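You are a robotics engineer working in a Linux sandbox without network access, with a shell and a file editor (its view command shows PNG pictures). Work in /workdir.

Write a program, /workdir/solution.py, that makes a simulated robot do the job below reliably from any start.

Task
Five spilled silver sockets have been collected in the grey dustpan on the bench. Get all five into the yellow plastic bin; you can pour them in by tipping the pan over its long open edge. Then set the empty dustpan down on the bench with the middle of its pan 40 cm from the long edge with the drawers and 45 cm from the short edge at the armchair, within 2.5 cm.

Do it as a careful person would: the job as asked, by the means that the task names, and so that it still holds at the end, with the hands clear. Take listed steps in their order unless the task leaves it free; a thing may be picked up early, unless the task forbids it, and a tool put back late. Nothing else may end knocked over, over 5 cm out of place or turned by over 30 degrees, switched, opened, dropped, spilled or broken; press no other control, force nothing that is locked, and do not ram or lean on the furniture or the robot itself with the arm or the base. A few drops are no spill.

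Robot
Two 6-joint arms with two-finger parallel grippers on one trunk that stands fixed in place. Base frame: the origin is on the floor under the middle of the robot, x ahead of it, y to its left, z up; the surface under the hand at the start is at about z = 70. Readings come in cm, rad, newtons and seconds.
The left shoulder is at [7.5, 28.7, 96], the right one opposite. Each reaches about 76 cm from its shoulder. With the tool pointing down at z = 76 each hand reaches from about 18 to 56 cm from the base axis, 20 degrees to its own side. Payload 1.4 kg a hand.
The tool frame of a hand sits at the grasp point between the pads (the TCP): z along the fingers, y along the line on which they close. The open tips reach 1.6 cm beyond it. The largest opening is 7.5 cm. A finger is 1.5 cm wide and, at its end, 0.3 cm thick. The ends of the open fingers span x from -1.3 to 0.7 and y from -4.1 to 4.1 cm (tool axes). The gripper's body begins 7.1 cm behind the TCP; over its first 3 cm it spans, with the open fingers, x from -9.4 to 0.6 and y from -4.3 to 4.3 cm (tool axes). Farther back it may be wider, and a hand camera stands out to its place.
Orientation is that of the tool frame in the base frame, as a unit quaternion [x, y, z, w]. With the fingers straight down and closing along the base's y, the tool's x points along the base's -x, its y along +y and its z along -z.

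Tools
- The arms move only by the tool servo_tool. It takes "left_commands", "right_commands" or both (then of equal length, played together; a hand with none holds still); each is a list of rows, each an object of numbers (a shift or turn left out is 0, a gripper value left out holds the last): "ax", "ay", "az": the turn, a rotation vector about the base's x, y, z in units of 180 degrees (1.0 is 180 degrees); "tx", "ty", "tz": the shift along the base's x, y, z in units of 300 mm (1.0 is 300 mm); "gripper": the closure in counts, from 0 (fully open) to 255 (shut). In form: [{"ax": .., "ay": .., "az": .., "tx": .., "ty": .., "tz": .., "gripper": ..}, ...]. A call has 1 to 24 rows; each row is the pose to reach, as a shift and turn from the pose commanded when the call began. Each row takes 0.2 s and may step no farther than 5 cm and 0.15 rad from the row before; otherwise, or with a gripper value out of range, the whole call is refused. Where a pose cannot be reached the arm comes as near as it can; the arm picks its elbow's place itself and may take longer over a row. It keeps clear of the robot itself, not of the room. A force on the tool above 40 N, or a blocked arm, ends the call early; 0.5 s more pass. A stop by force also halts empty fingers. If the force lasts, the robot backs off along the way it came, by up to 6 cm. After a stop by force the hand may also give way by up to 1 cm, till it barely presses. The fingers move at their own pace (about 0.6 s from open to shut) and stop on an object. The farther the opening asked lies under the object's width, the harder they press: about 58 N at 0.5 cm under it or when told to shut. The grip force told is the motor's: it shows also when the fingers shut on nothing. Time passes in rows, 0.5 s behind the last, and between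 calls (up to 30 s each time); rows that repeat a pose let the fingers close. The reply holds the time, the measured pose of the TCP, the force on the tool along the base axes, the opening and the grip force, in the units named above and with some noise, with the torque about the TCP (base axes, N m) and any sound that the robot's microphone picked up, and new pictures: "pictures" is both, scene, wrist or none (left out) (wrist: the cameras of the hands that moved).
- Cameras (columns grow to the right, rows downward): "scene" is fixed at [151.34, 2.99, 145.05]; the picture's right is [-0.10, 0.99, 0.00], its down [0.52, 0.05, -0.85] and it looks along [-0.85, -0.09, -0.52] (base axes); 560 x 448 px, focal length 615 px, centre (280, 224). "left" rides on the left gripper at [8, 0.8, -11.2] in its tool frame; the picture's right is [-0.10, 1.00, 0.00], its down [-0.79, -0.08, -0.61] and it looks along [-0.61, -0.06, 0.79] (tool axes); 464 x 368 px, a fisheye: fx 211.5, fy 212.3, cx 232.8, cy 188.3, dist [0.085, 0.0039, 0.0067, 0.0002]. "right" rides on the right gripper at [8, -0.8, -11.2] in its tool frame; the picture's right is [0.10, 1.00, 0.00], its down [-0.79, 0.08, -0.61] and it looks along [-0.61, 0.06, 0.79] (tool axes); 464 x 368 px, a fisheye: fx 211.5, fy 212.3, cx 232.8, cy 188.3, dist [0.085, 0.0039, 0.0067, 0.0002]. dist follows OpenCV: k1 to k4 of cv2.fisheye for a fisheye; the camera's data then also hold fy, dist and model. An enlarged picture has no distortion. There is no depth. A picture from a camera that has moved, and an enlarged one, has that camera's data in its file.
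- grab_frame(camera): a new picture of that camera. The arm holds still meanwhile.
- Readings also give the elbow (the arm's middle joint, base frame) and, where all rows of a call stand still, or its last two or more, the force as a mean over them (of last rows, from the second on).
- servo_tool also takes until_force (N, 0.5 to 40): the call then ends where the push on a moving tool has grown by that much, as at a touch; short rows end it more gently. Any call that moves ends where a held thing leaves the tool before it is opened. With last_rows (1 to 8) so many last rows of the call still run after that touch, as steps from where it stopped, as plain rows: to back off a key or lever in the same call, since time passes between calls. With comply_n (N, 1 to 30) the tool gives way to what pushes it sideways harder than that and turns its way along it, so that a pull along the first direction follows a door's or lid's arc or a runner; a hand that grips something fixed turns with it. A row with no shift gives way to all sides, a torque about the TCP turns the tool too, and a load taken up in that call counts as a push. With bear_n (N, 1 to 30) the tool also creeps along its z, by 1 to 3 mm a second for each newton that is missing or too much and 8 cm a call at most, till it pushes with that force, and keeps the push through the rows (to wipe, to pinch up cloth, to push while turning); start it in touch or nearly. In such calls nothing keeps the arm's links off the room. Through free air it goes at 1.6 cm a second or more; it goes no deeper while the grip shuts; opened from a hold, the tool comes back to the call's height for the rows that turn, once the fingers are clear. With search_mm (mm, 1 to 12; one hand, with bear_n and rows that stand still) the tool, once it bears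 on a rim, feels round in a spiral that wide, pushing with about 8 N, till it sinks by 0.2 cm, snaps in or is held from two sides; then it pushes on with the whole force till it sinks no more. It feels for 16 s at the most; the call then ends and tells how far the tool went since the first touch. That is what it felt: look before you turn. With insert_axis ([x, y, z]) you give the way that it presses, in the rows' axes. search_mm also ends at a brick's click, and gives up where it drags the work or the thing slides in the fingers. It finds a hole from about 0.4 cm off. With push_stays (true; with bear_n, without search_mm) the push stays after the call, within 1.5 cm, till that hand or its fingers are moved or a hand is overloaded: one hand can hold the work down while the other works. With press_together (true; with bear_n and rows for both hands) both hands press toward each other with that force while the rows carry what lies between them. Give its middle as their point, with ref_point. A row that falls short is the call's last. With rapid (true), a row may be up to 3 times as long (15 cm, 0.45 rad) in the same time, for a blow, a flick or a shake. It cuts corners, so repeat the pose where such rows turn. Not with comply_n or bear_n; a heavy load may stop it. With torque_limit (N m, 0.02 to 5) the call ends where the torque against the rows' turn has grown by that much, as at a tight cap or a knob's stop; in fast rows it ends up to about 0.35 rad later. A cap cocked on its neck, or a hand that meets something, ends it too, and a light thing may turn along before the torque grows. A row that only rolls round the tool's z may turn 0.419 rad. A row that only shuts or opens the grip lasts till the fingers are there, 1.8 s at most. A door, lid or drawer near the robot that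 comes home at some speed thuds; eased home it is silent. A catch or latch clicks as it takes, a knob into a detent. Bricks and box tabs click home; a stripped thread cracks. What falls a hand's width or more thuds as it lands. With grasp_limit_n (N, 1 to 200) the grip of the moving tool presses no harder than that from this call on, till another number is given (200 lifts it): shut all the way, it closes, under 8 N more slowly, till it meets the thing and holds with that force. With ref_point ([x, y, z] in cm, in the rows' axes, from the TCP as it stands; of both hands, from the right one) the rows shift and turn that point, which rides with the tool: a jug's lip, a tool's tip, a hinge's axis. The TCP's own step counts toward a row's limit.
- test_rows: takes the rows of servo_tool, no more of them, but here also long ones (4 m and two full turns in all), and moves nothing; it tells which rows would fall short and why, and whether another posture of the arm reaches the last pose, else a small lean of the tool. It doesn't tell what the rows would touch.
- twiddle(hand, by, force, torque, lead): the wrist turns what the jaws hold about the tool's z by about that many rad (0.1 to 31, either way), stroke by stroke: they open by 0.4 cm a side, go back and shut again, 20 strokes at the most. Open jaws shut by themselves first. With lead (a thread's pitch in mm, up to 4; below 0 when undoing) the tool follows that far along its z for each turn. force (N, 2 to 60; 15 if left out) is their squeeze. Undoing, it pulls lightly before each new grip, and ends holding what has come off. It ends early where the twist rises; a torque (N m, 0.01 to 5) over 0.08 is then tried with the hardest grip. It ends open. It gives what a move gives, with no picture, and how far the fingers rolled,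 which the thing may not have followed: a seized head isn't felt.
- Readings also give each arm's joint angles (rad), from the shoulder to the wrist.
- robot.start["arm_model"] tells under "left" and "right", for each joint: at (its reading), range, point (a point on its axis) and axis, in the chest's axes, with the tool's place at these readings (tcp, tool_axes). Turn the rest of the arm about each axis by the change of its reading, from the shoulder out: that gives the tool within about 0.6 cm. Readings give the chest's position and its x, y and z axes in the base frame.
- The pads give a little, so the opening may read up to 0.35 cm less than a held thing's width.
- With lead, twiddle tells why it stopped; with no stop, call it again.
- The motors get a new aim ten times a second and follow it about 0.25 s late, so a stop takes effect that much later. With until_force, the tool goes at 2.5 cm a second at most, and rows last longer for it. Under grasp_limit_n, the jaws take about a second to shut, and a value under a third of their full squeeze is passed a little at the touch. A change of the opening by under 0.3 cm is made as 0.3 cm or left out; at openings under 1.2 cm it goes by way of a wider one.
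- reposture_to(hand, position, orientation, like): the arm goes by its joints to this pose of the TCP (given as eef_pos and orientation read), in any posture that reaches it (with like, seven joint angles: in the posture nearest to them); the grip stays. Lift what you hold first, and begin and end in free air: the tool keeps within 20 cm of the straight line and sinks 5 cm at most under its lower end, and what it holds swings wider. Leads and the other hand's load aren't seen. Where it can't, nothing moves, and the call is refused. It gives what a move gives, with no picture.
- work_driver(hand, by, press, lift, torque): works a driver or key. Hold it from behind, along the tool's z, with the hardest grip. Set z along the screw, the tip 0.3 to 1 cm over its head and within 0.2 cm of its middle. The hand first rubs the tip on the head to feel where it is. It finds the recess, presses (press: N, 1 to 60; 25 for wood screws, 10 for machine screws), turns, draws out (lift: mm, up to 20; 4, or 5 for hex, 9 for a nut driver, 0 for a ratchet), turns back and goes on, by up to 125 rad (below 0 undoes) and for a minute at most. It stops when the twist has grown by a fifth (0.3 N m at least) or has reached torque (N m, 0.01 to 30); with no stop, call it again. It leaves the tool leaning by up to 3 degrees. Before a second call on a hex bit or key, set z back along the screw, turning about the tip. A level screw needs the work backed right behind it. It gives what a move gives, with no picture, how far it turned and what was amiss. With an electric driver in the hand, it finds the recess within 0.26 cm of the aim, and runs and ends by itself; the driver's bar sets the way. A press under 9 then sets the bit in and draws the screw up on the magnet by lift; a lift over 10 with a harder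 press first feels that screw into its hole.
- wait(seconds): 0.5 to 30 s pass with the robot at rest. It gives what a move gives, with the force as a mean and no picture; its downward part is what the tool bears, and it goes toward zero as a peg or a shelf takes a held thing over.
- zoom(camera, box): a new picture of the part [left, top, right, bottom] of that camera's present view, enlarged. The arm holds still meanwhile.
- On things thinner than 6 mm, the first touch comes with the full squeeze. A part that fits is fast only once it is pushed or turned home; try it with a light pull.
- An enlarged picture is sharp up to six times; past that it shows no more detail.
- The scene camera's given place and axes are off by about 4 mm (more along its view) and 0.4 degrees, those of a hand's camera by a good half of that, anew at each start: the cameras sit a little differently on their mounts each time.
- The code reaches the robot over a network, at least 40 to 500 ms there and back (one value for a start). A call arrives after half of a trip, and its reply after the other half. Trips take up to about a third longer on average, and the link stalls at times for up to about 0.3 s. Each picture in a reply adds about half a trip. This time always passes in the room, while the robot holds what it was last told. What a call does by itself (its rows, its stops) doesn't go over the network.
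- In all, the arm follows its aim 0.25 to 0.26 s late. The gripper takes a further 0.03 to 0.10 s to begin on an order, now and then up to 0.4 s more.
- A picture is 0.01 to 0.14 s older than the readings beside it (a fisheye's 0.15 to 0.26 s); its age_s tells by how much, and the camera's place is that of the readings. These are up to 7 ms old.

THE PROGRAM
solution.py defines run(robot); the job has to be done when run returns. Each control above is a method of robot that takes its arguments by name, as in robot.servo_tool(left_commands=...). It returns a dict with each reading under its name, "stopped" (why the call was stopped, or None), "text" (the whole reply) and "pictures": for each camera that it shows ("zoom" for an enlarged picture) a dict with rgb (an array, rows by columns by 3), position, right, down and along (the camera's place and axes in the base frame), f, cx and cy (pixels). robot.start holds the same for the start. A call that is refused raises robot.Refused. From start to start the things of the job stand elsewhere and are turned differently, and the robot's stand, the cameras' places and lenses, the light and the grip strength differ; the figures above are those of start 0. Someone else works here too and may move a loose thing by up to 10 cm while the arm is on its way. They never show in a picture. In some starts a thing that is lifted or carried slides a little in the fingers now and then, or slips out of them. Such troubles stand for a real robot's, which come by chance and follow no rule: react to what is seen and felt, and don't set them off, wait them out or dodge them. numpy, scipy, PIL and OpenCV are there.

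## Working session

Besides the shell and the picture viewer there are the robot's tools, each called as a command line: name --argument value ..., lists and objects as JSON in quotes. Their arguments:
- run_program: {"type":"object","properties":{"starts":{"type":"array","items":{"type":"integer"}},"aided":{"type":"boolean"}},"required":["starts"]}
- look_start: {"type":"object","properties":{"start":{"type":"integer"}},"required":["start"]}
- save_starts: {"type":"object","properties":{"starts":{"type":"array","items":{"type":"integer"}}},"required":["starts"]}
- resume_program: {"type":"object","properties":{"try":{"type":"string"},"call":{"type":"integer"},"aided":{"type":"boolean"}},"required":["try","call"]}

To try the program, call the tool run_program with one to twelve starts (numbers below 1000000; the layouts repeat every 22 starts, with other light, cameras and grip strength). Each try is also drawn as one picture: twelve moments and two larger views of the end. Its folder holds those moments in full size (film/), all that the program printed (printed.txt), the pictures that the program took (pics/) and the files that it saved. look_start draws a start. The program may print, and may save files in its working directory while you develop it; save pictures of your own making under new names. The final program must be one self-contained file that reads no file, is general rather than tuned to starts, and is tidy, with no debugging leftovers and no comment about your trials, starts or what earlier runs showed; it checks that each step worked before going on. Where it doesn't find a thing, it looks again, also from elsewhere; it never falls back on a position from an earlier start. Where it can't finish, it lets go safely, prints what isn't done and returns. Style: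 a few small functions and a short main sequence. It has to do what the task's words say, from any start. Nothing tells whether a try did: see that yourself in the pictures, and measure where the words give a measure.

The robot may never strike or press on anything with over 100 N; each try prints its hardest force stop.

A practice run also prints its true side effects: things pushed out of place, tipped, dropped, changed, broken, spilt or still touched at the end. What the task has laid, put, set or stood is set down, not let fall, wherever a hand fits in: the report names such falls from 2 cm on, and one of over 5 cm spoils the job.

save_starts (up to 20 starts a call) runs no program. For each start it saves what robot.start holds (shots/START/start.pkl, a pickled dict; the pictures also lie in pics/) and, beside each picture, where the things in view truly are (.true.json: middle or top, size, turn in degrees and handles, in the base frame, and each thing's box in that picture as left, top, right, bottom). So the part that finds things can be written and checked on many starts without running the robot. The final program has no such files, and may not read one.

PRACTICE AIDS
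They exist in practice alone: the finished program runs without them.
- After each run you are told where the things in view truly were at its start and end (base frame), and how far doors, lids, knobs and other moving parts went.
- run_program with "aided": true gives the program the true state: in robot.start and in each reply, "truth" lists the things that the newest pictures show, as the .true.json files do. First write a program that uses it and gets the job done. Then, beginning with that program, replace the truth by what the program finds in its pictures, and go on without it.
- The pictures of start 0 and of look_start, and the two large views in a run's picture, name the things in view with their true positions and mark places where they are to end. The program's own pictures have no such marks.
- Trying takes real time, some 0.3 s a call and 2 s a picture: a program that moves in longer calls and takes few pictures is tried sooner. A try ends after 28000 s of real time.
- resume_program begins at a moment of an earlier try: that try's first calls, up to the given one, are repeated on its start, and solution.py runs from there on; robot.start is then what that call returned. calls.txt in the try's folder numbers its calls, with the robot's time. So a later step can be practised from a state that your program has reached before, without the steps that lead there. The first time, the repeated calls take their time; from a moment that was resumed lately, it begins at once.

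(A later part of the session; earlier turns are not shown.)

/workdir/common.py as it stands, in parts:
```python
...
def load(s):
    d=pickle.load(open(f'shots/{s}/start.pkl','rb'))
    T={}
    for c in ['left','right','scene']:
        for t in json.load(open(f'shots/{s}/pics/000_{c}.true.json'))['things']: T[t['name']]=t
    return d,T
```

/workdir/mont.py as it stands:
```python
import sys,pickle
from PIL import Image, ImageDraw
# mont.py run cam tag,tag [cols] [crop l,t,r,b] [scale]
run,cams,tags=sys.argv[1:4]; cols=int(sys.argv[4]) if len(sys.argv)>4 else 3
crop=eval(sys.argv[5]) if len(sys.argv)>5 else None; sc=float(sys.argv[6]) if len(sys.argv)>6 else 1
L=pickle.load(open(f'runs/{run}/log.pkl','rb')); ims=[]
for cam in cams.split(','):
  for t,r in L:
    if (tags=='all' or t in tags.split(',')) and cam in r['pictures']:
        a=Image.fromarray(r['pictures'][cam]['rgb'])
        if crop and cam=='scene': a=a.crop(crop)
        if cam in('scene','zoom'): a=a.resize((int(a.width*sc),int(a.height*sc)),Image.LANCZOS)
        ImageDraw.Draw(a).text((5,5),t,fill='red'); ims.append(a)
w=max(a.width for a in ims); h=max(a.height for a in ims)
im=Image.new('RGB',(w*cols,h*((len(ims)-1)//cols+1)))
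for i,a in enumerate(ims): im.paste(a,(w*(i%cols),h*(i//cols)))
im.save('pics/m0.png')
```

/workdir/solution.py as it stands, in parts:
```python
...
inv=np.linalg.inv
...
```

View /workdir/pics/m0.png

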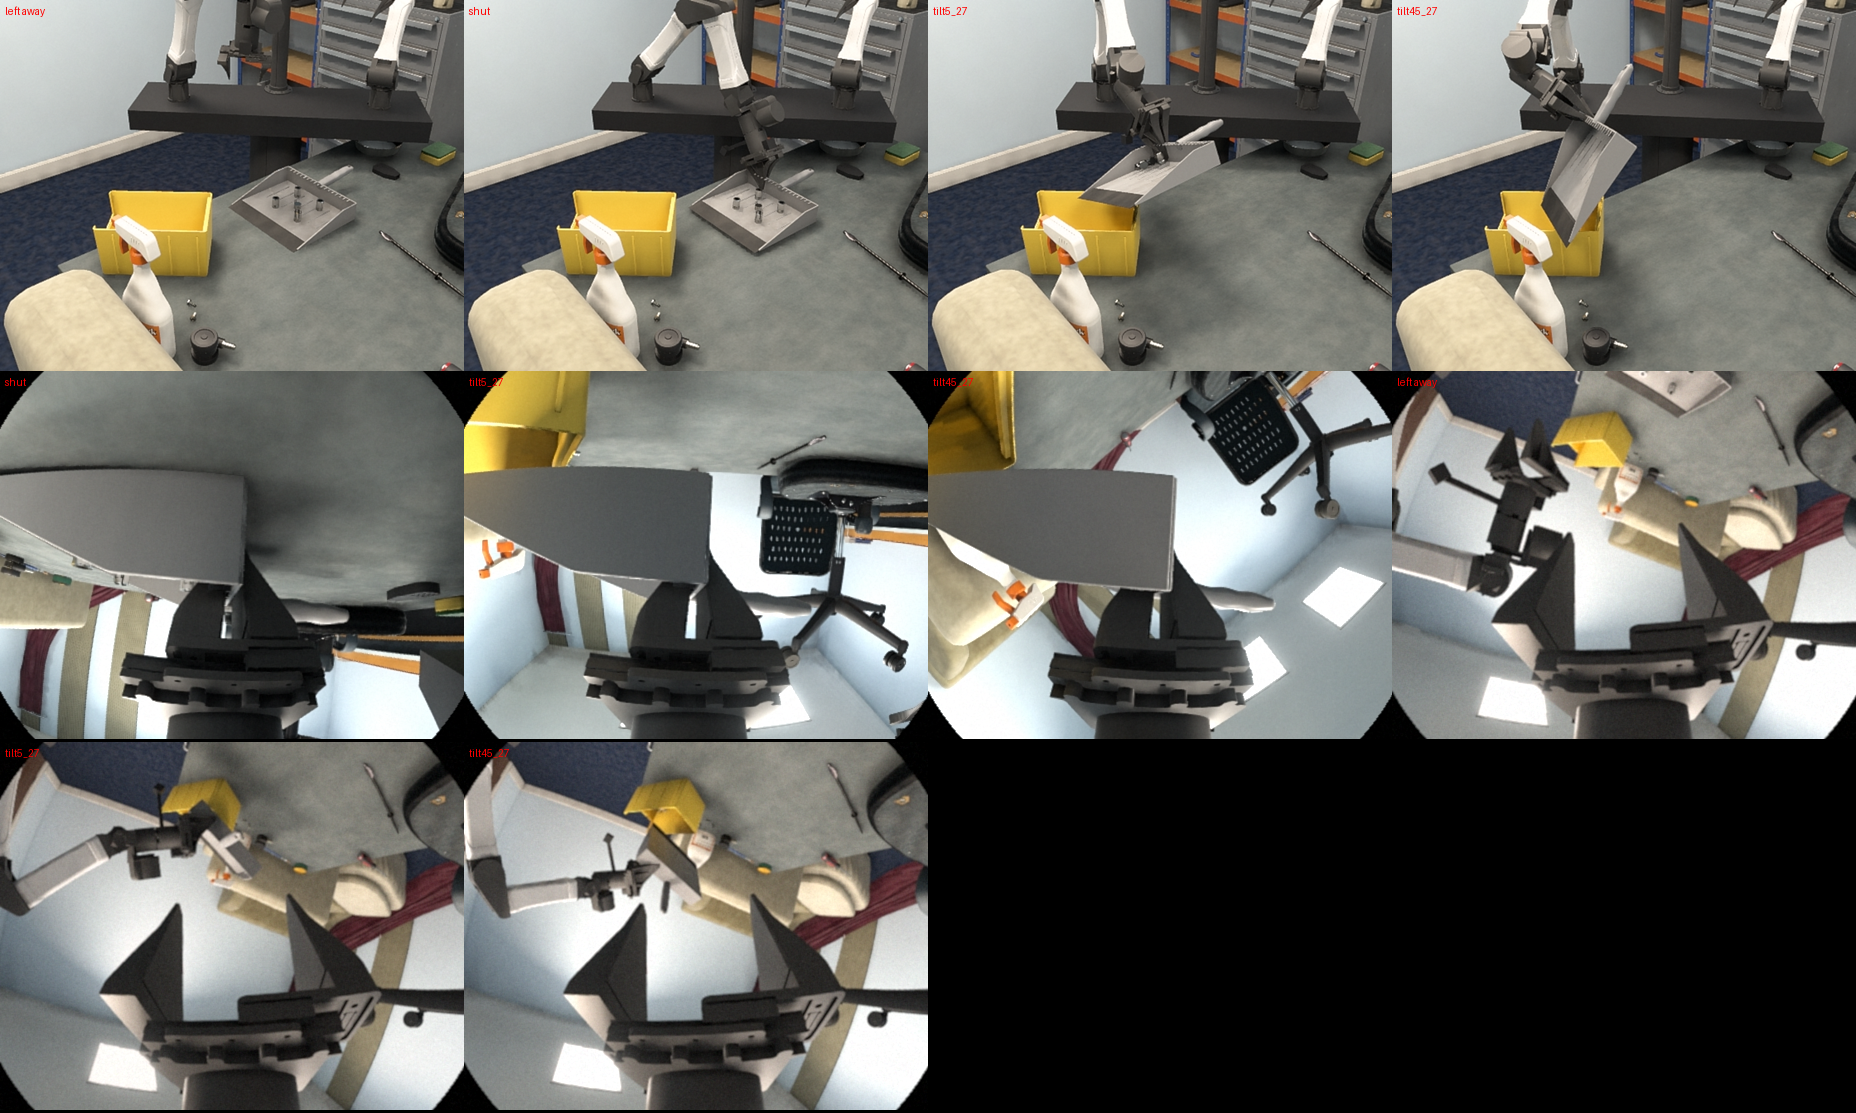

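```bash
cd /workdir; mkdir -p src
cat > src/0_head.py <<'E'
"""Pours the sockets from the dustpan into the yellow bin, then sets the pan down at the asked place.

Lengths are in cm and poses are 4x4 matrices in the base frame. The pan's frame lies under the middle of
its pan with x toward the open edge. The bench's frame lies at the corner where the drawer edge meets
the armchair edge, with x along the drawer edge toward the armchair and y across the bench.
"""
import cv2
import numpy as np
from numpy.linalg import inv, norm
from scipy import ndimage
from scipy.optimize import least_squares
from scipy.spatial.transform import Rotation

BENCH_Z = 70.0
GOAL_ON_BENCH = np.array([-45.0, 40.0, 0.0])
BIN_HALF = np.array([7.3, 11.6])
BIN_HEIGHT = 12.5
PAN_CORNERS = np.array([[11.4, -12.2, 0], [11.4, 12.2, 0], [-10.2, 12.2, 0], [-23, 0, 5], [-10.2, -12.2, 0]])

SIDE = {"left": 1, "right": -1}
JOINT_LOW = np.array([-2.58, -1.53, 0.04, -1.53, 0.04, -2.05])
JOINT_HIGH = np.array([3.01, 2.05, 3.05, 1.53, 3.10, 2.05])
UPPER_ARM, FOREARM, ELBOW_BEND, WRIST_LINK = 26.4, 25.22, 0.2402, 7.4
TCP_FROM_WRIST = np.array([4.41, 0.0, 16.63])
HAND_CAMERA = np.array([8.0, 0.0, -11.2])
WATCH_JOINTS = np.array([0.45, -0.6, 1.75, 1.47, np.pi / 2, 0.0])
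TRUNK_FRONT, TRUNK_BOTTOM, TRUNK_TOP = 17.0, 80.5, 86.0


class Failed(Exception):
    """A step did not work."""


# ---------------------------------------------------------------- geometry

def frame(position, rotation):
    """The pose, or stack of poses, with this position and rotation."""
    position, matrix = np.asarray(position, float), rotation.as_matrix()
    out = np.zeros(np.broadcast_shapes(position.shape[:-1], matrix.shape[:-2]) + (4, 4))
    out[..., :3, :3], out[..., :3, 3], out[..., 3, 3] = matrix, position, 1
    return out


def pose(position=(0, 0, 0), axes="z", degrees=0):
    return frame(position, Rotation.from_euler(axes, degrees, degrees=True))


def apply(poses, points):
    return np.atleast_2d(points) @ np.swapaxes(poses[..., :3, :3], -1, -2) + poses[..., None, :3, 3]


def nudged(start, change):
    """The pose shifted by change[:3] and turned in place by the rotation vector change[3:]."""
    turn = Rotation.from_rotvec(change[..., 3:]) * Rotation.from_matrix(start[:3, :3])
    return frame(start[:3, 3] + change[..., :3], turn)


def difference(start, end):
    turn = Rotation.from_matrix(end[:3, :3] @ start[:3, :3].T)
    return np.r_[end[:3, 3] - start[:3, 3], turn.as_rotvec()]


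def heading(of):
    return np.degrees(np.arctan2(of[1, 0], of[0, 0]))


E
cat > src/2_arms.py <<'E'
# ---------------------------------------------------------------- arms

def tool_pose(hand, joints):
    side, q = SIDE[hand], np.degrees(joints)
    return (pose([6, 30 * side, 96], "z", -side * q[0]) @ pose([2, 0, 0], "y", q[1])
            @ pose([0, 0, UPPER_ARM], "y", q[2]) @ pose([-6, 0, 24.5], "y", q[3])
            @ pose([0, 0, WRIST_LINK], "XZ", [side * (90 - q[4]), -side * q[5]]) @ pose(TCP_FROM_WRIST))


def joint_angles(hand, tools):
    """The joints for these tool poses, and how many cm of stretch the arm has left."""
    side, axes = SIDE[hand], tools[..., :3, :3]
    wrist = tools[..., :3, 3] - axes @ TCP_FROM_WRIST - [6, 30 * side, 96]
    swing = np.arctan2(wrist[..., 1], wrist[..., 0])
    cos, sin = np.cos(swing)[..., None], np.sin(swing)[..., None]
    outward, across = cos * axes[..., 0, :] + sin * axes[..., 1, :], cos * axes[..., 1, :] - sin * axes[..., 0, :]
    pitch = np.arctan2(outward[..., 2], axes[..., 2, 2]) % (2 * np.pi)
    out = norm(wrist[..., :2], axis=-1) - 2 - WRIST_LINK * np.sin(pitch)
    up = wrist[..., 2] - WRIST_LINK * np.cos(pitch)
    span = np.hypot(out, up)
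    bend = np.arccos(np.clip((span ** 2 - UPPER_ARM ** 2 - FOREARM ** 2) / (2 * UPPER_ARM * FOREARM), -1, 1))
    shoulder = np.arctan2(out, up) - np.arctan2(FOREARM * np.sin(bend), UPPER_ARM + FOREARM * np.cos(bend))
    elbow = bend + ELBOW_BEND
    yaw = np.pi / 2 + side * np.arcsin(np.clip(across[..., 2], -1, 1))
    roll = -side * np.arctan2(across[..., 0], across[..., 1])
    joints = np.stack([-side * swing, shoulder, elbow, pitch - shoulder - elbow, yaw, roll], -1)
    return joints, UPPER_ARM + FOREARM - span


def ease(hand, tools):
    """How far the poses are from a joint's end (rad), full stretch or the trunk (dm); below 0 is out of reach."""
    joints, stretch = joint_angles(hand, tools)
    parts = apply(tools, [HAND_CAMERA, -TCP_FROM_WRIST])
    height = parts[..., 2] - np.clip(parts[..., 2], TRUNK_BOTTOM, TRUNK_TOP)
    gap = (np.hypot(np.maximum(parts[..., 0] - TRUNK_FRONT, 0), height) - [2.5, 4.5]).min(-1)
    return np.minimum(np.minimum(joints - JOINT_LOW, JOINT_HIGH - joints).min(-1), np.minimum(stretch, gap) / 10)


class Arms:
    """Moves the hands, keeping track of both the commanded and the measured poses."""

    def __init__(self, robot):
        self.robot, self.readings = robot, robot.start
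        self.aim = {hand: self.tool(hand) for hand in SIDE}

    def tool(self, hand):
        return frame(self.readings[hand + "_eef_pos"], Rotation.from_quat(self.readings[hand + "_orientation"]))

    def opening(self, hand):
        return self.readings[hand + "_opening"]

    def play(self, hand, path, opening=None):
        """Commands one pose a row; fails if the hand is stopped or falls short."""
        for first in range(0, len(path), 24):
            part, sag = path[first:first + 24], difference(self.tool(hand), self.aim[hand])
            changes = [difference(self.aim[hand], aim) / np.repeat([30, np.pi], 3) for aim in part]
            grip = {} if opening is None else {"gripper": round(255 * (1 - opening / 7.5))}
            rows = [dict(zip(("tx", "ty", "tz", "ax", "ay", "az"), change.tolist()), **grip) for change in changes]
            self.readings = self.robot.servo_tool(**{hand + "_commands": rows})
            self.aim[hand] = part[-1]
            if self.readings["stopped"] or "out of reach" in self.readings["text"]:
                self.aim[hand] = nudged(self.tool(hand), sag)
                raise Failed(f"the {hand} hand stopped short: {self.readings['stopped'] or 'out of reach'}")

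    def move(self, hand, *stops, pace=0.8, opening=None, trim=True):
        """Goes through the poses in straight lines; with trim, it aims off by the arm's present sag."""
        sag = difference(self.tool(hand), self.aim[hand]) * trim
        path = [self.aim[hand]]
        for stop in stops:
            start, change = path[-1], difference(path[-1], nudged(stop, sag))
            count = int(max(norm(change[:3]) / 5, norm(change[3:]) / 0.15) / pace) + 1
            path += [nudged(start, change * (i + 1) / count) for i in range(count)]
        self.play(hand, path[1:], opening)

    def swing(self, hand, end, opening=None):
        """Goes a long way with an empty hand, turning all joints evenly."""
        way = np.linspace(joint_angles(hand, self.aim[hand])[0], joint_angles(hand, end)[0], 7)[1:]
        self.move(hand, *[tool_pose(hand, joints) for joints in way], opening=opening, trim=False)

    def grip(self, hand, opening):
        self.play(hand, [self.aim[hand]] * 3, opening)


E
cat > src/3_plan.py <<'E'
# ---------------------------------------------------------------- planning

def wall_grip(side, lean):
    """The tool in the pan's frame, pinching the back wall to one side of the handle."""
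    return pose([-10.1, 7 * side, 2.5], "ZY", [-90 * side, 180 - lean])


def handle_grip(lean, turn):
    return pose([-15.5, 0, 4.3], "YZ", [180 - lean, turn])


WALL_GRIPS = [wall_grip(side, lean) for lean in (40, 30, 20) for side in (-1, 1)]
HANDLE_GRIPS = [handle_grip(lean, turn) for lean in (25, 40, 0) for turn in (0, 180)]
CARRY_TILT, GATHER_TILT, POUR_TILT = (-8, 8), (-3, 28), (40, 28)


def hover(tool, height=9.0):
    """A pose over a grip, shifted the way the fingers lean so that the camera passes the trunk."""
    ahead = -tool[:2, 0] / norm(tool[:2, 0])
    return pose([*ahead * min(3.5, 1.2 * height), height]) @ tool


def tilted(position, yaw, tilt, grip):
    """The pan pitched toward its open edge and rolled toward the side at which it is gripped."""
    return pose(position, "ZYX", [yaw, tilt[0], -np.sign(round(grip[1, 3] / 7)) * tilt[1]])


def over_bin(bin_pose, yaw, tilt, grip, height):
    """The pan with the lower end of its open edge this high over the bin's rim, just short of the middle."""
    spout = np.array([11.0, 11.0 * np.sign(grip[1, 3]), 0])
    lead = apply(pose(degrees=yaw), spout * [0.12, 0.05, 0])[0]
    return tilted(bin_pose[:3, 3] + [0, 0, BIN_HEIGHT + height] - lead, yaw, tilt, grip) @ pose(-spout)


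def bin_gap(bin_pose, points):
    """The least level distance from the bin to the points."""
    outside = np.abs(apply(inv(bin_pose), points)[:, :2]) - BIN_HALF
    return norm(np.maximum(outside, 0), axis=1).min()


def grip_ease(hand, pan, grip, bin_pose):
    tool = pan @ grip
    if bin_gap(bin_pose, apply(tool, [HAND_CAMERA, [0, 0, 0]])) < 4:
        return -1
    return ease(hand, np.array([tool, hover(tool, 4), hover(tool)])).min()


def pour_yaw(hand, grip, pan, bin_pose):
    """A heading at which this grip can pour, keeping the pan over the free space that it comes from."""
    toward = bin_pose[:2, 3] - pan[:2, 3]
    wanted = np.degrees(np.arctan2(toward[1], toward[0])) - 30 * np.sign(grip[1, 3])
    for yaw in wanted + np.array(sorted(range(-50, 51, 5), key=abs)):
        pans = [over_bin(bin_pose, yaw, tilt, grip, 5) for tilt in (CARRY_TILT, GATHER_TILT, POUR_TILT)]
        if ease(hand, np.array(pans) @ grip).min() > 0.15:
            return yaw
    return None


def plan_pour(pan, bin_pose):
    """The hand and grip with which the pan can be taken from there and poured, or None."""
    for grip in WALL_GRIPS:
        for hand in SIDE:
            if grip_ease(hand, pan, grip, bin_pose) > 0.1 and pour_yaw(hand, grip, pan, bin_pose) is not None:
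                return hand, grip
    return None


def resting_places(hand, goal, yaw, bin_pose):
    """Places for the pan that are clear of the bin: at the goal first, then ever nearer to the hand's shoulder."""
    back = np.array([6, 30 * SIDE[hand], BENCH_Z]) - goal
    outline = np.linspace(PAN_CORNERS, np.roll(PAN_CORNERS, 1, 0), 12).reshape(-1, 3)
    for short in range(0, 30, 2):
        for turn in sorted(range(-25, 26, 5), key=abs):
            place = pose(goal + back / norm(back) * short, "z", yaw + turn)
            if bin_gap(bin_pose, apply(place, outline)) > 2:
                yield place


E
cat > src/aid_main.py <<'E'
class Eyes:
    def __init__(s,robot): s.robot=robot; s.things={}; s.look('start',[]); s.things['bench']=s.things['pan']@pose([55,-18,0])
    def look(s,tag,cams):
        s.robot.tag=tag
        for c in cams: s.robot.grab_frame(camera=c)
        s.things['pan']=true_pose(s.robot.T['dustpan']); b=s.robot.T['parts bin']; s.things['bin']=pose([*b['centre'][:2],70],'z',b['yaw'])
        return s.things['pan']
def take(arms,eyes,hand,grip):
    other='left' if hand=='right' else 'right'
    arms.swing(hand,hover(eyes.things['pan']@grip),opening=4.5 if abs(grip[1,3])>1 else 6.5)
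    tool=eyes.look('hover',['scene',hand,other])@grip
    arms.move(hand,hover(tool,5),pace=.3); arms.move(hand,hover(tool,2),tool,pace=.2)
    eyes.look('at',[hand])
    arms.grip(hand,0)
    return inv(eyes.look('shut',['scene']))@arms.tool(hand)
def put(arms,eyes,hand,place,held):
    arms.move(hand,pose([0,0,.5])@place@held,pace=.15)
    arms.move(hand,pose([0,0,-.3])@place@held,pace=.15,trim=False)
    eyes.look('down',['scene','left','right'])
    arms.grip(hand,4.5 if abs(held[1,3])>3 else 6.5)
    t=arms.aim[hand]; arms.move(hand,pose([0,0,2])@t,hover(t) if ease(hand,hover(t))>0 else t@pose([0,0,-9]),pace=.3,trim=False)
    arms.swing(hand,tool_pose(hand,WATCH_JOINTS),opening=7.5)
    eyes.look('released',['scene','left','right'])
def main(robot):
    arms=Arms(robot); eyes=Eyes(robot)
    for h in SIDE: arms.swing(h,tool_pose(h,WATCH_JOINTS))
    pan=eyes.look('watch',['scene','left','right']); goal=apply(eyes.things['bench'],GOAL_ON_BENCH)[0]; yaw0=heading(pan)
    hand,grip=plan_pour(pan,eyes.things['bin']); other='left' if hand=='right' else 'right'
    held=take(arms,eyes,hand,grip); pan=eyes.things['pan']
    yaw=pour_yaw(hand,grip,pan,eyes.things['bin']); print('plan',hand,grip[:3,2],yaw)
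    up=lambda h:tilted((hover(pan@grip,h)@inv(grip))[:3,3],heading(pan),CARRY_TILT,grip)@held
    arms.move(hand,hover(pan@held,3),up(9),pace=.15)
    eyes.look('lift',['scene',other])
    arms.move(hand,up(19),pace=.25)
    held=inv(eyes.look('lift2',[]))@arms.tool(hand)
    arms.move(hand,over_bin(eyes.things['bin'],yaw,CARRY_TILT,grip,7)@held,pace=.3)
    held=inv(eyes.look('over',['scene','left','right']))@arms.tool(hand)
    arms.move(hand,over_bin(eyes.things['bin'],yaw,GATHER_TILT,grip,3.5)@held,pace=.2)
    held=inv(eyes.look('gather',['scene',other]))@arms.tool(hand)
    for t in (12,22,30,40):
        arms.move(hand,over_bin(eyes.things['bin'],yaw,(t,28),grip,1.5)@held,pace=.15)
    held=inv(eyes.look('poured',['scene',other]))@arms.tool(hand)
    arms.move(hand,over_bin(eyes.things['bin'],yaw,(10,15),grip,7)@held,over_bin(eyes.things['bin'],yaw,(0,0),grip,7)@held,pace=.5)
    place=next(p for p in resting_places(hand,goal,yaw0,eyes.things['bin']) if ease(hand,pose([0,0,7])@p@grip)>.3)
    print('place',place[:3,3]-goal,heading(place))
    above=next(p for p in (pose([0,0,12])@place@grip@pose([0,0,-d])@inv(grip) for d in range(7,20)) if ease(hand,p@grip)>.3)
    arms.move(hand,above@held,pace=.5)
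    arms.move(hand,pose([0,0,4])@place@held,pace=.3)
    held=inv(eyes.look('above',['scene',other]))@arms.tool(hand)
    put(arms,eyes,hand,place,held)
    pan=eyes.things['pan']; print('error',pan[:3,3]-goal)
    if norm(pan[:3,3]-goal)>1:
        place=pose(goal,'z',heading(pan))
        hand,grip=max(((h,g) for h in SIDE for g in WALL_GRIPS+HANDLE_GRIPS),key=lambda c:min(.3,*[grip_ease(c[0],p,c[1],eyes.things['bin']) for p in (pan,place)]))
        print('second',hand,grip[:3,2:].T)
        held=take(arms,eyes,hand,grip)
        arms.move(hand,pose([0,0,2])@arms.tool(hand),pose([0,0,2])@place@held,pace=.15)
        put(arms,eyes,hand,place,held)
        pan=eyes.things['pan']; print('error',pan[:3,3]-goal)
E
cat > src/dev.py <<'E'


# ---------------------------------------------------------------- development harness
import pickle, traceback, time
np.set_printoptions(precision=2,suppress=True,linewidth=200)
_V=np.array([[x,y,z] for x in (-22.95,11.35) for y in (-12.25,12.25) for z in (0,6.4)])
def true_pose(t):
    if t['tilt']==0 and t['foot_top_z'][0]<70.05: return pose([*t['centre'][:2],70],'z',t['yaw'])@pose([5.8,0,0])
    def mk(x):
        X=pose([0,0,0],'ZYX',x); X[:3,3]=t['handles'][0]-X[:3,:3]@[-17.63,0,4.9]; return X
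    def res(x):
        X=mk(x); W=apply(X,_V)
        return np.r_[W.mean(0)-t['centre'],W[:,2].min()-t['foot_top_z'][0],W[:,2].max()-t['foot_top_z'][1],.1*(np.degrees(np.arccos(min(1,X[2,2])))-t['tilt']),.1*((x[0]-t['yaw']+180)%360-180)]
    return mk(min((least_squares(res,[t['yaw'],p,r]) for p in (-10,20) for r in (-15,15)),key=lambda o:o.cost).x)
def fmt(X): return str(X[:3,3].round(1))+str(Rotation.from_matrix(X[:3,:3]).as_euler('ZYX',degrees=True).round(1))
_lines=[]
def print(*a): _lines.append(' '.join(' '.join(map(str,a)).split()))
class Spy:
    def __init__(s,robot):
        s.r=robot; s.start=robot.start; s.Refused=robot.Refused; s.T={}; s.tag='start'; s.log=[]; s.n=-1; s.take('start',{},robot.start)
    def take(s,name,kw,r):
        s.n+=1
        for t in r.get('truth') or []: s.T[t['name']]=t
        s.log.append((s.tag if s.tag!='start' or name=='start' else str(s.n),r,name,kw))
        if name=='servo_tool':
            h='left' if 'left_commands' in kw else 'right'
            extra=[l[:200] for l in r['text'].split('\n') if not l.startswith(('left_','right_','chest','clock')) and 'joints allow' not in l]
            print(f'#{s.n}',h,len(kw[h+'_commands']),'t',r['clock'],np.round(r[h+'_eef_pos'],1),'F',np.round(r[h+'_force']).astype(int),'open',r[h+'_opening'],*extra,*(['TRUE',fmt(true_pose(s.T['dustpan']))] if 'dustpan' in s.T else []))
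        return r
    def __getattr__(s,name): return lambda **kw: s.take(name,kw,getattr(s.r,name)(**kw))
_main=main if 'main' in globals() else run
def run(robot):
    spy=Spy(robot)
    try: _main(spy)
    except Exception: _lines.append(traceback.format_exc()); __import__('builtins').print('CRASH')
    open('log.txt','w').write('\n'.join(_lines)+'\n'); pickle.dump(spy.log,open('log.pkl','wb'))
E
cat > build.sh <<'E'
#!/bin/bash
cd /workdir/src
case $1 in
aid) cat 0_head.py 2_arms.py 3_plan.py aid_main.py dev.py;;
dev) cat [0-9]_*.py dev.py dev_eyes.py;;
final) cat [0-9]_*.py;;
esac > ../solution.py
E
chmod +x build.sh; ./build.sh aid; sed -i 's/for t,r in L:/for t,r,*_ in L:/' mont.py
python3 -c "
from solution import *; from common import *; from builtins import print
for s in range(22):
    d,T=load(s); pan=true_pose(T['dustpan']); b=T['parts bin']; B=pose([*b['centre'][:2],70],'z',b['yaw']); goal=apply(pan,[10,22,0])[0]
    hand,grip=plan_pour(pan,B)
    place=next(p for p in resting_places(hand,goal,heading(pan),B) if ease(hand,pose([0,0,7])@p@grip)>.3)
    print(s,hand,grip[:3,2],round(grip_ease(hand,pan,grip,B),2),round(pour_yaw(hand,grip,pan,B)),norm(place[:3,3]-goal).round(),heading(place).round())
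"
```

```text
0 right [ 0.    0.64 -0.77] 0.25 -25 2.0 -40.0
1 right [ 0.    0.64 -0.77] 0.25 -24 2.0 -40.0
2 right [ 0.    0.64 -0.77] 0.25 -24 2.0 -40.0
3 right [ 0.    0.64 -0.77] 0.51 -29 2.0 -35.0
4 right [ 0.    0.64 -0.77] 0.51 -26 2.0 -35.0
5 right [ 0.    0.64 -0.77] 0.51 -22 2.0 -35.0
6 right [ 0.    0.64 -0.77] 0.25 -25 2.0 -40.0
7 right [ 0.    0.64 -0.77] 0.51 -25 6.0 -30.0
8 right [ 0.    0.64 -0.77] 0.51 -30 2.0 -35.0
9 right [ 0.    0.64 -0.77] 0.51 -28 2.0 -35.0
10 right [ 0.    0.64 -0.77] 0.51 -27 2.0 -35.0Traceback (most recent call last):
  File "<string>", line 6, in <module>
    place=next(p for p in resting_places(hand,goal,heading(pan),B) if ease(hand,pose([0,0,7])@p@grip)>.3)
StopIteration
```

```bash
cd /workdir && ls && cat build.sh && for f in src/*.py; do echo "=== $f"; wc -l $f; done
```

```text
build.sh
common.py
devlib.py
kin.py
kin2.py
lg.sh
main.py
meas.py
mont.py
pics
runs
s1.py
s2.py
s3.py
s4.py
shots
solution.py
src
start0
#!/bin/bash
cd /workdir/src
case $1 in
aid) cat 0_head.py 2_arms.py 3_plan.py aid_main.py dev.py;;
dev) cat [0-9]_*.py dev.py dev_eyes.py;;
final) cat [0-9]_*.py;;
esac > ../solution.py
=== src/0_head.py
66 src/0_head.py
=== src/2_arms.py
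83 src/2_arms.py
=== src/3_plan.py
78 src/3_plan.py
=== src/aid_main.py
59 src/aid_main.py
=== src/dev.py
36 src/dev.py
```

```bash
cd /workdir && cat src/0_head.py src/2_arms.py src/3_plan.py
```

```text
"""Pours the sockets from the dustpan into the yellow bin, then sets the pan down at the asked place.

Lengths are in cm and poses are 4x4 matrices in the base frame. The pan's frame lies under the middle of
its pan with x toward the open edge. The bench's frame lies at the corner where the drawer edge meets
the armchair edge, with x along the drawer edge toward the armchair and y across the bench.
"""
import cv2
import numpy as np
from numpy.linalg import inv, norm
from scipy import ndimage
from scipy.optimize import least_squares
from scipy.spatial.transform import Rotation

BENCH_Z = 70.0
GOAL_ON_BENCH = np.array([-45.0, 40.0, 0.0])
BIN_HALF = np.array([7.3, 11.6])
BIN_HEIGHT = 12.5
PAN_CORNERS = np.array([[11.4, -12.2, 0], [11.4, 12.2, 0], [-10.2, 12.2, 0], [-23, 0, 5], [-10.2, -12.2, 0]])

SIDE = {"left": 1, "right": -1}
JOINT_LOW = np.array([-2.58, -1.53, 0.04, -1.53, 0.04, -2.05])
JOINT_HIGH = np.array([3.01, 2.05, 3.05, 1.53, 3.10, 2.05])
UPPER_ARM, FOREARM, ELBOW_BEND, WRIST_LINK = 26.4, 25.22, 0.2402, 7.4
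TCP_FROM_WRIST = np.array([4.41, 0.0, 16.63])
HAND_CAMERA = np.array([8.0, 0.0, -11.2])
WATCH_JOINTS = np.array([0.45, -0.6, 1.75, 1.47, np.pi / 2, 0.0])
TRUNK_FRONT, TRUNK_BOTTOM, TRUNK_TOP = 17.0, 80.5, 86.0


class Failed(Exception):
    """A step did not work."""


# ---------------------------------------------------------------- geometry

def frame(position, rotation):
    """The pose, or stack of poses, with this position and rotation."""
    position, matrix = np.asarray(position, float), rotation.as_matrix()
    out = np.zeros(np.broadcast_shapes(position.shape[:-1], matrix.shape[:-2]) + (4, 4))
    out[..., :3, :3], out[..., :3, 3], out[..., 3, 3] = matrix, position, 1
    return out


def pose(position=(0, 0, 0), axes="z", degrees=0):
    return frame(position, Rotation.from_euler(axes, degrees, degrees=True))


def apply(poses, points):
    return np.atleast_2d(points) @ np.swapaxes(poses[..., :3, :3], -1, -2) + poses[..., None, :3, 3]


def nudged(start, change):
    """The pose shifted by change[:3] and turned in place by the rotation vector change[3:]."""
    turn = Rotation.from_rotvec(change[..., 3:]) * Rotation.from_matrix(start[:3, :3])
    return frame(start[:3, 3] + change[..., :3], turn)


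def difference(start, end):
    turn = Rotation.from_matrix(end[:3, :3] @ start[:3, :3].T)
    return np.r_[end[:3, 3] - start[:3, 3], turn.as_rotvec()]


def heading(of):
    return np.degrees(np.arctan2(of[1, 0], of[0, 0]))


# ---------------------------------------------------------------- arms

def tool_pose(hand, joints):
    side, q = SIDE[hand], np.degrees(joints)
    return (pose([6, 30 * side, 96], "z", -side * q[0]) @ pose([2, 0, 0], "y", q[1])
            @ pose([0, 0, UPPER_ARM], "y", q[2]) @ pose([-6, 0, 24.5], "y", q[3])
            @ pose([0, 0, WRIST_LINK], "XZ", [side * (90 - q[4]), -side * q[5]]) @ pose(TCP_FROM_WRIST))


def joint_angles(hand, tools):
    """The joints for these tool poses, and how many cm of stretch the arm has left."""
    side, axes = SIDE[hand], tools[..., :3, :3]
    wrist = tools[..., :3, 3] - axes @ TCP_FROM_WRIST - [6, 30 * side, 96]
    swing = np.arctan2(wrist[..., 1], wrist[..., 0])
    cos, sin = np.cos(swing)[..., None], np.sin(swing)[..., None]
    outward, across = cos * axes[..., 0, :] + sin * axes[..., 1, :], cos * axes[..., 1, :] - sin * axes[..., 0, :]
    pitch = np.arctan2(outward[..., 2], axes[..., 2, 2]) % (2 * np.pi)
    out = norm(wrist[..., :2], axis=-1) - 2 - WRIST_LINK * np.sin(pitch)
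    up = wrist[..., 2] - WRIST_LINK * np.cos(pitch)
    span = np.hypot(out, up)
    bend = np.arccos(np.clip((span ** 2 - UPPER_ARM ** 2 - FOREARM ** 2) / (2 * UPPER_ARM * FOREARM), -1, 1))
    shoulder = np.arctan2(out, up) - np.arctan2(FOREARM * np.sin(bend), UPPER_ARM + FOREARM * np.cos(bend))
    elbow = bend + ELBOW_BEND
    yaw = np.pi / 2 + side * np.arcsin(np.clip(across[..., 2], -1, 1))
    roll = -side * np.arctan2(across[..., 0], across[..., 1])
    joints = np.stack([-side * swing, shoulder, elbow, pitch - shoulder - elbow, yaw, roll], -1)
    return joints, UPPER_ARM + FOREARM - span


def ease(hand, tools):
    """How far the poses are from a joint's end (rad), full stretch or the trunk (dm); below 0 is out of reach."""
    joints, stretch = joint_angles(hand, tools)
    parts = apply(tools, [HAND_CAMERA, -TCP_FROM_WRIST])
    height = parts[..., 2] - np.clip(parts[..., 2], TRUNK_BOTTOM, TRUNK_TOP)
    gap = (np.hypot(np.maximum(parts[..., 0] - TRUNK_FRONT, 0), height) - [2.5, 4.5]).min(-1)
    return np.minimum(np.minimum(joints - JOINT_LOW, JOINT_HIGH - joints).min(-1), np.minimum(stretch, gap) / 10)


class Arms:
    """Moves the hands, keeping track of both the commanded and the measured poses."""

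    def __init__(self, robot):
        self.robot, self.readings = robot, robot.start
        self.aim = {hand: self.tool(hand) for hand in SIDE}

    def tool(self, hand):
        return frame(self.readings[hand + "_eef_pos"], Rotation.from_quat(self.readings[hand + "_orientation"]))

    def opening(self, hand):
        return self.readings[hand + "_opening"]

    def play(self, hand, path, opening=None):
        """Commands one pose a row; fails if the hand is stopped or falls short."""
        for first in range(0, len(path), 24):
            part, sag = path[first:first + 24], difference(self.tool(hand), self.aim[hand])
            changes = [difference(self.aim[hand], aim) / np.repeat([30, np.pi], 3) for aim in part]
            grip = {} if opening is None else {"gripper": round(255 * (1 - opening / 7.5))}
            rows = [dict(zip(("tx", "ty", "tz", "ax", "ay", "az"), change.tolist()), **grip) for change in changes]
            self.readings = self.robot.servo_tool(**{hand + "_commands": rows})
            self.aim[hand] = part[-1]
            if self.readings["stopped"] or "out of reach" in self.readings["text"]:
                self.aim[hand] = nudged(self.tool(hand), sag)
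                raise Failed(f"the {hand} hand stopped short: {self.readings['stopped'] or 'out of reach'}")

    def move(self, hand, *stops, pace=0.8, opening=None, trim=True):
        """Goes through the poses in straight lines; with trim, it aims off by the arm's present sag."""
        sag = difference(self.tool(hand), self.aim[hand]) * trim
        path = [self.aim[hand]]
        for stop in stops:
            start, change = path[-1], difference(path[-1], nudged(stop, sag))
            count = int(max(norm(change[:3]) / 5, norm(change[3:]) / 0.15) / pace) + 1
            path += [nudged(start, change * (i + 1) / count) for i in range(count)]
        self.play(hand, path[1:], opening)

    def swing(self, hand, end, opening=None):
        """Goes a long way with an empty hand, turning all joints evenly."""
        way = np.linspace(joint_angles(hand, self.aim[hand])[0], joint_angles(hand, end)[0], 7)[1:]
        self.move(hand, *[tool_pose(hand, joints) for joints in way], opening=opening, trim=False)

    def grip(self, hand, opening):
        self.play(hand, [self.aim[hand]] * 3, opening)


# ---------------------------------------------------------------- planning

def wall_grip(side, lean):
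    """The tool in the pan's frame, pinching the back wall to one side of the handle."""
    return pose([-10.1, 7 * side, 2.5], "ZY", [-90 * side, 180 - lean])


def handle_grip(lean, turn):
    return pose([-15.5, 0, 4.3], "YZ", [180 - lean, turn])


WALL_GRIPS = [wall_grip(side, lean) for lean in (40, 30, 20) for side in (-1, 1)]
HANDLE_GRIPS = [handle_grip(lean, turn) for lean in (25, 40, 0) for turn in (0, 180)]
CARRY_TILT, GATHER_TILT, POUR_TILT = (-8, 8), (-3, 28), (40, 28)


def hover(tool, height=9.0):
    """A pose over a grip, shifted the way the fingers lean so that the camera passes the trunk."""
    ahead = -tool[:2, 0] / norm(tool[:2, 0])
    return pose([*ahead * min(3.5, 1.2 * height), height]) @ tool


def tilted(position, yaw, tilt, grip):
    """The pan pitched toward its open edge and rolled toward the side at which it is gripped."""
    return pose(position, "ZYX", [yaw, tilt[0], -np.sign(round(grip[1, 3] / 7)) * tilt[1]])


def over_bin(bin_pose, yaw, tilt, grip, height):
    """The pan with the lower end of its open edge this high over the bin's rim, just short of the middle."""
    spout = np.array([11.0, 11.0 * np.sign(grip[1, 3]), 0])
    lead = apply(pose(degrees=yaw), spout * [0.12, 0.05, 0])[0]
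    return tilted(bin_pose[:3, 3] + [0, 0, BIN_HEIGHT + height] - lead, yaw, tilt, grip) @ pose(-spout)


def bin_gap(bin_pose, points):
    """The least level distance from the bin to the points."""
    outside = np.abs(apply(inv(bin_pose), points)[:, :2]) - BIN_HALF
    return norm(np.maximum(outside, 0), axis=1).min()


def grip_ease(hand, pan, grip, bin_pose):
    tool = pan @ grip
    if bin_gap(bin_pose, apply(tool, [HAND_CAMERA, [0, 0, 0]])) < 4:
        return -1
    return ease(hand, np.array([tool, hover(tool, 4), hover(tool)])).min()


def pour_yaw(hand, grip, pan, bin_pose):
    """A heading at which this grip can pour, keeping the pan over the free space that it comes from."""
    toward = bin_pose[:2, 3] - pan[:2, 3]
    wanted = np.degrees(np.arctan2(toward[1], toward[0])) - 30 * np.sign(grip[1, 3])
    for yaw in wanted + np.array(sorted(range(-50, 51, 5), key=abs)):
        pans = [over_bin(bin_pose, yaw, tilt, grip, 5) for tilt in (CARRY_TILT, GATHER_TILT, POUR_TILT)]
        if ease(hand, np.array(pans) @ grip).min() > 0.15:
            return yaw
    return None


def plan_pour(pan, bin_pose):
    """The hand and grip with which the pan can be taken from there and poured, or None."""
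    for grip in WALL_GRIPS:
        for hand in SIDE:
            if grip_ease(hand, pan, grip, bin_pose) > 0.1 and pour_yaw(hand, grip, pan, bin_pose) is not None:
                return hand, grip
    return None


def resting_places(hand, goal, yaw, bin_pose):
    """Places for the pan that are clear of the bin: at the goal first, then ever nearer to the hand's shoulder."""
    back = np.array([6, 30 * SIDE[hand], BENCH_Z]) - goal
    outline = np.linspace(PAN_CORNERS, np.roll(PAN_CORNERS, 1, 0), 12).reshape(-1, 3)
    for short in range(0, 30, 2):
        for turn in sorted(range(-25, 26, 5), key=abs):
            place = pose(goal + back / norm(back) * short, "z", yaw + turn)
            if bin_gap(bin_pose, apply(place, outline)) > 2:
                yield place
```

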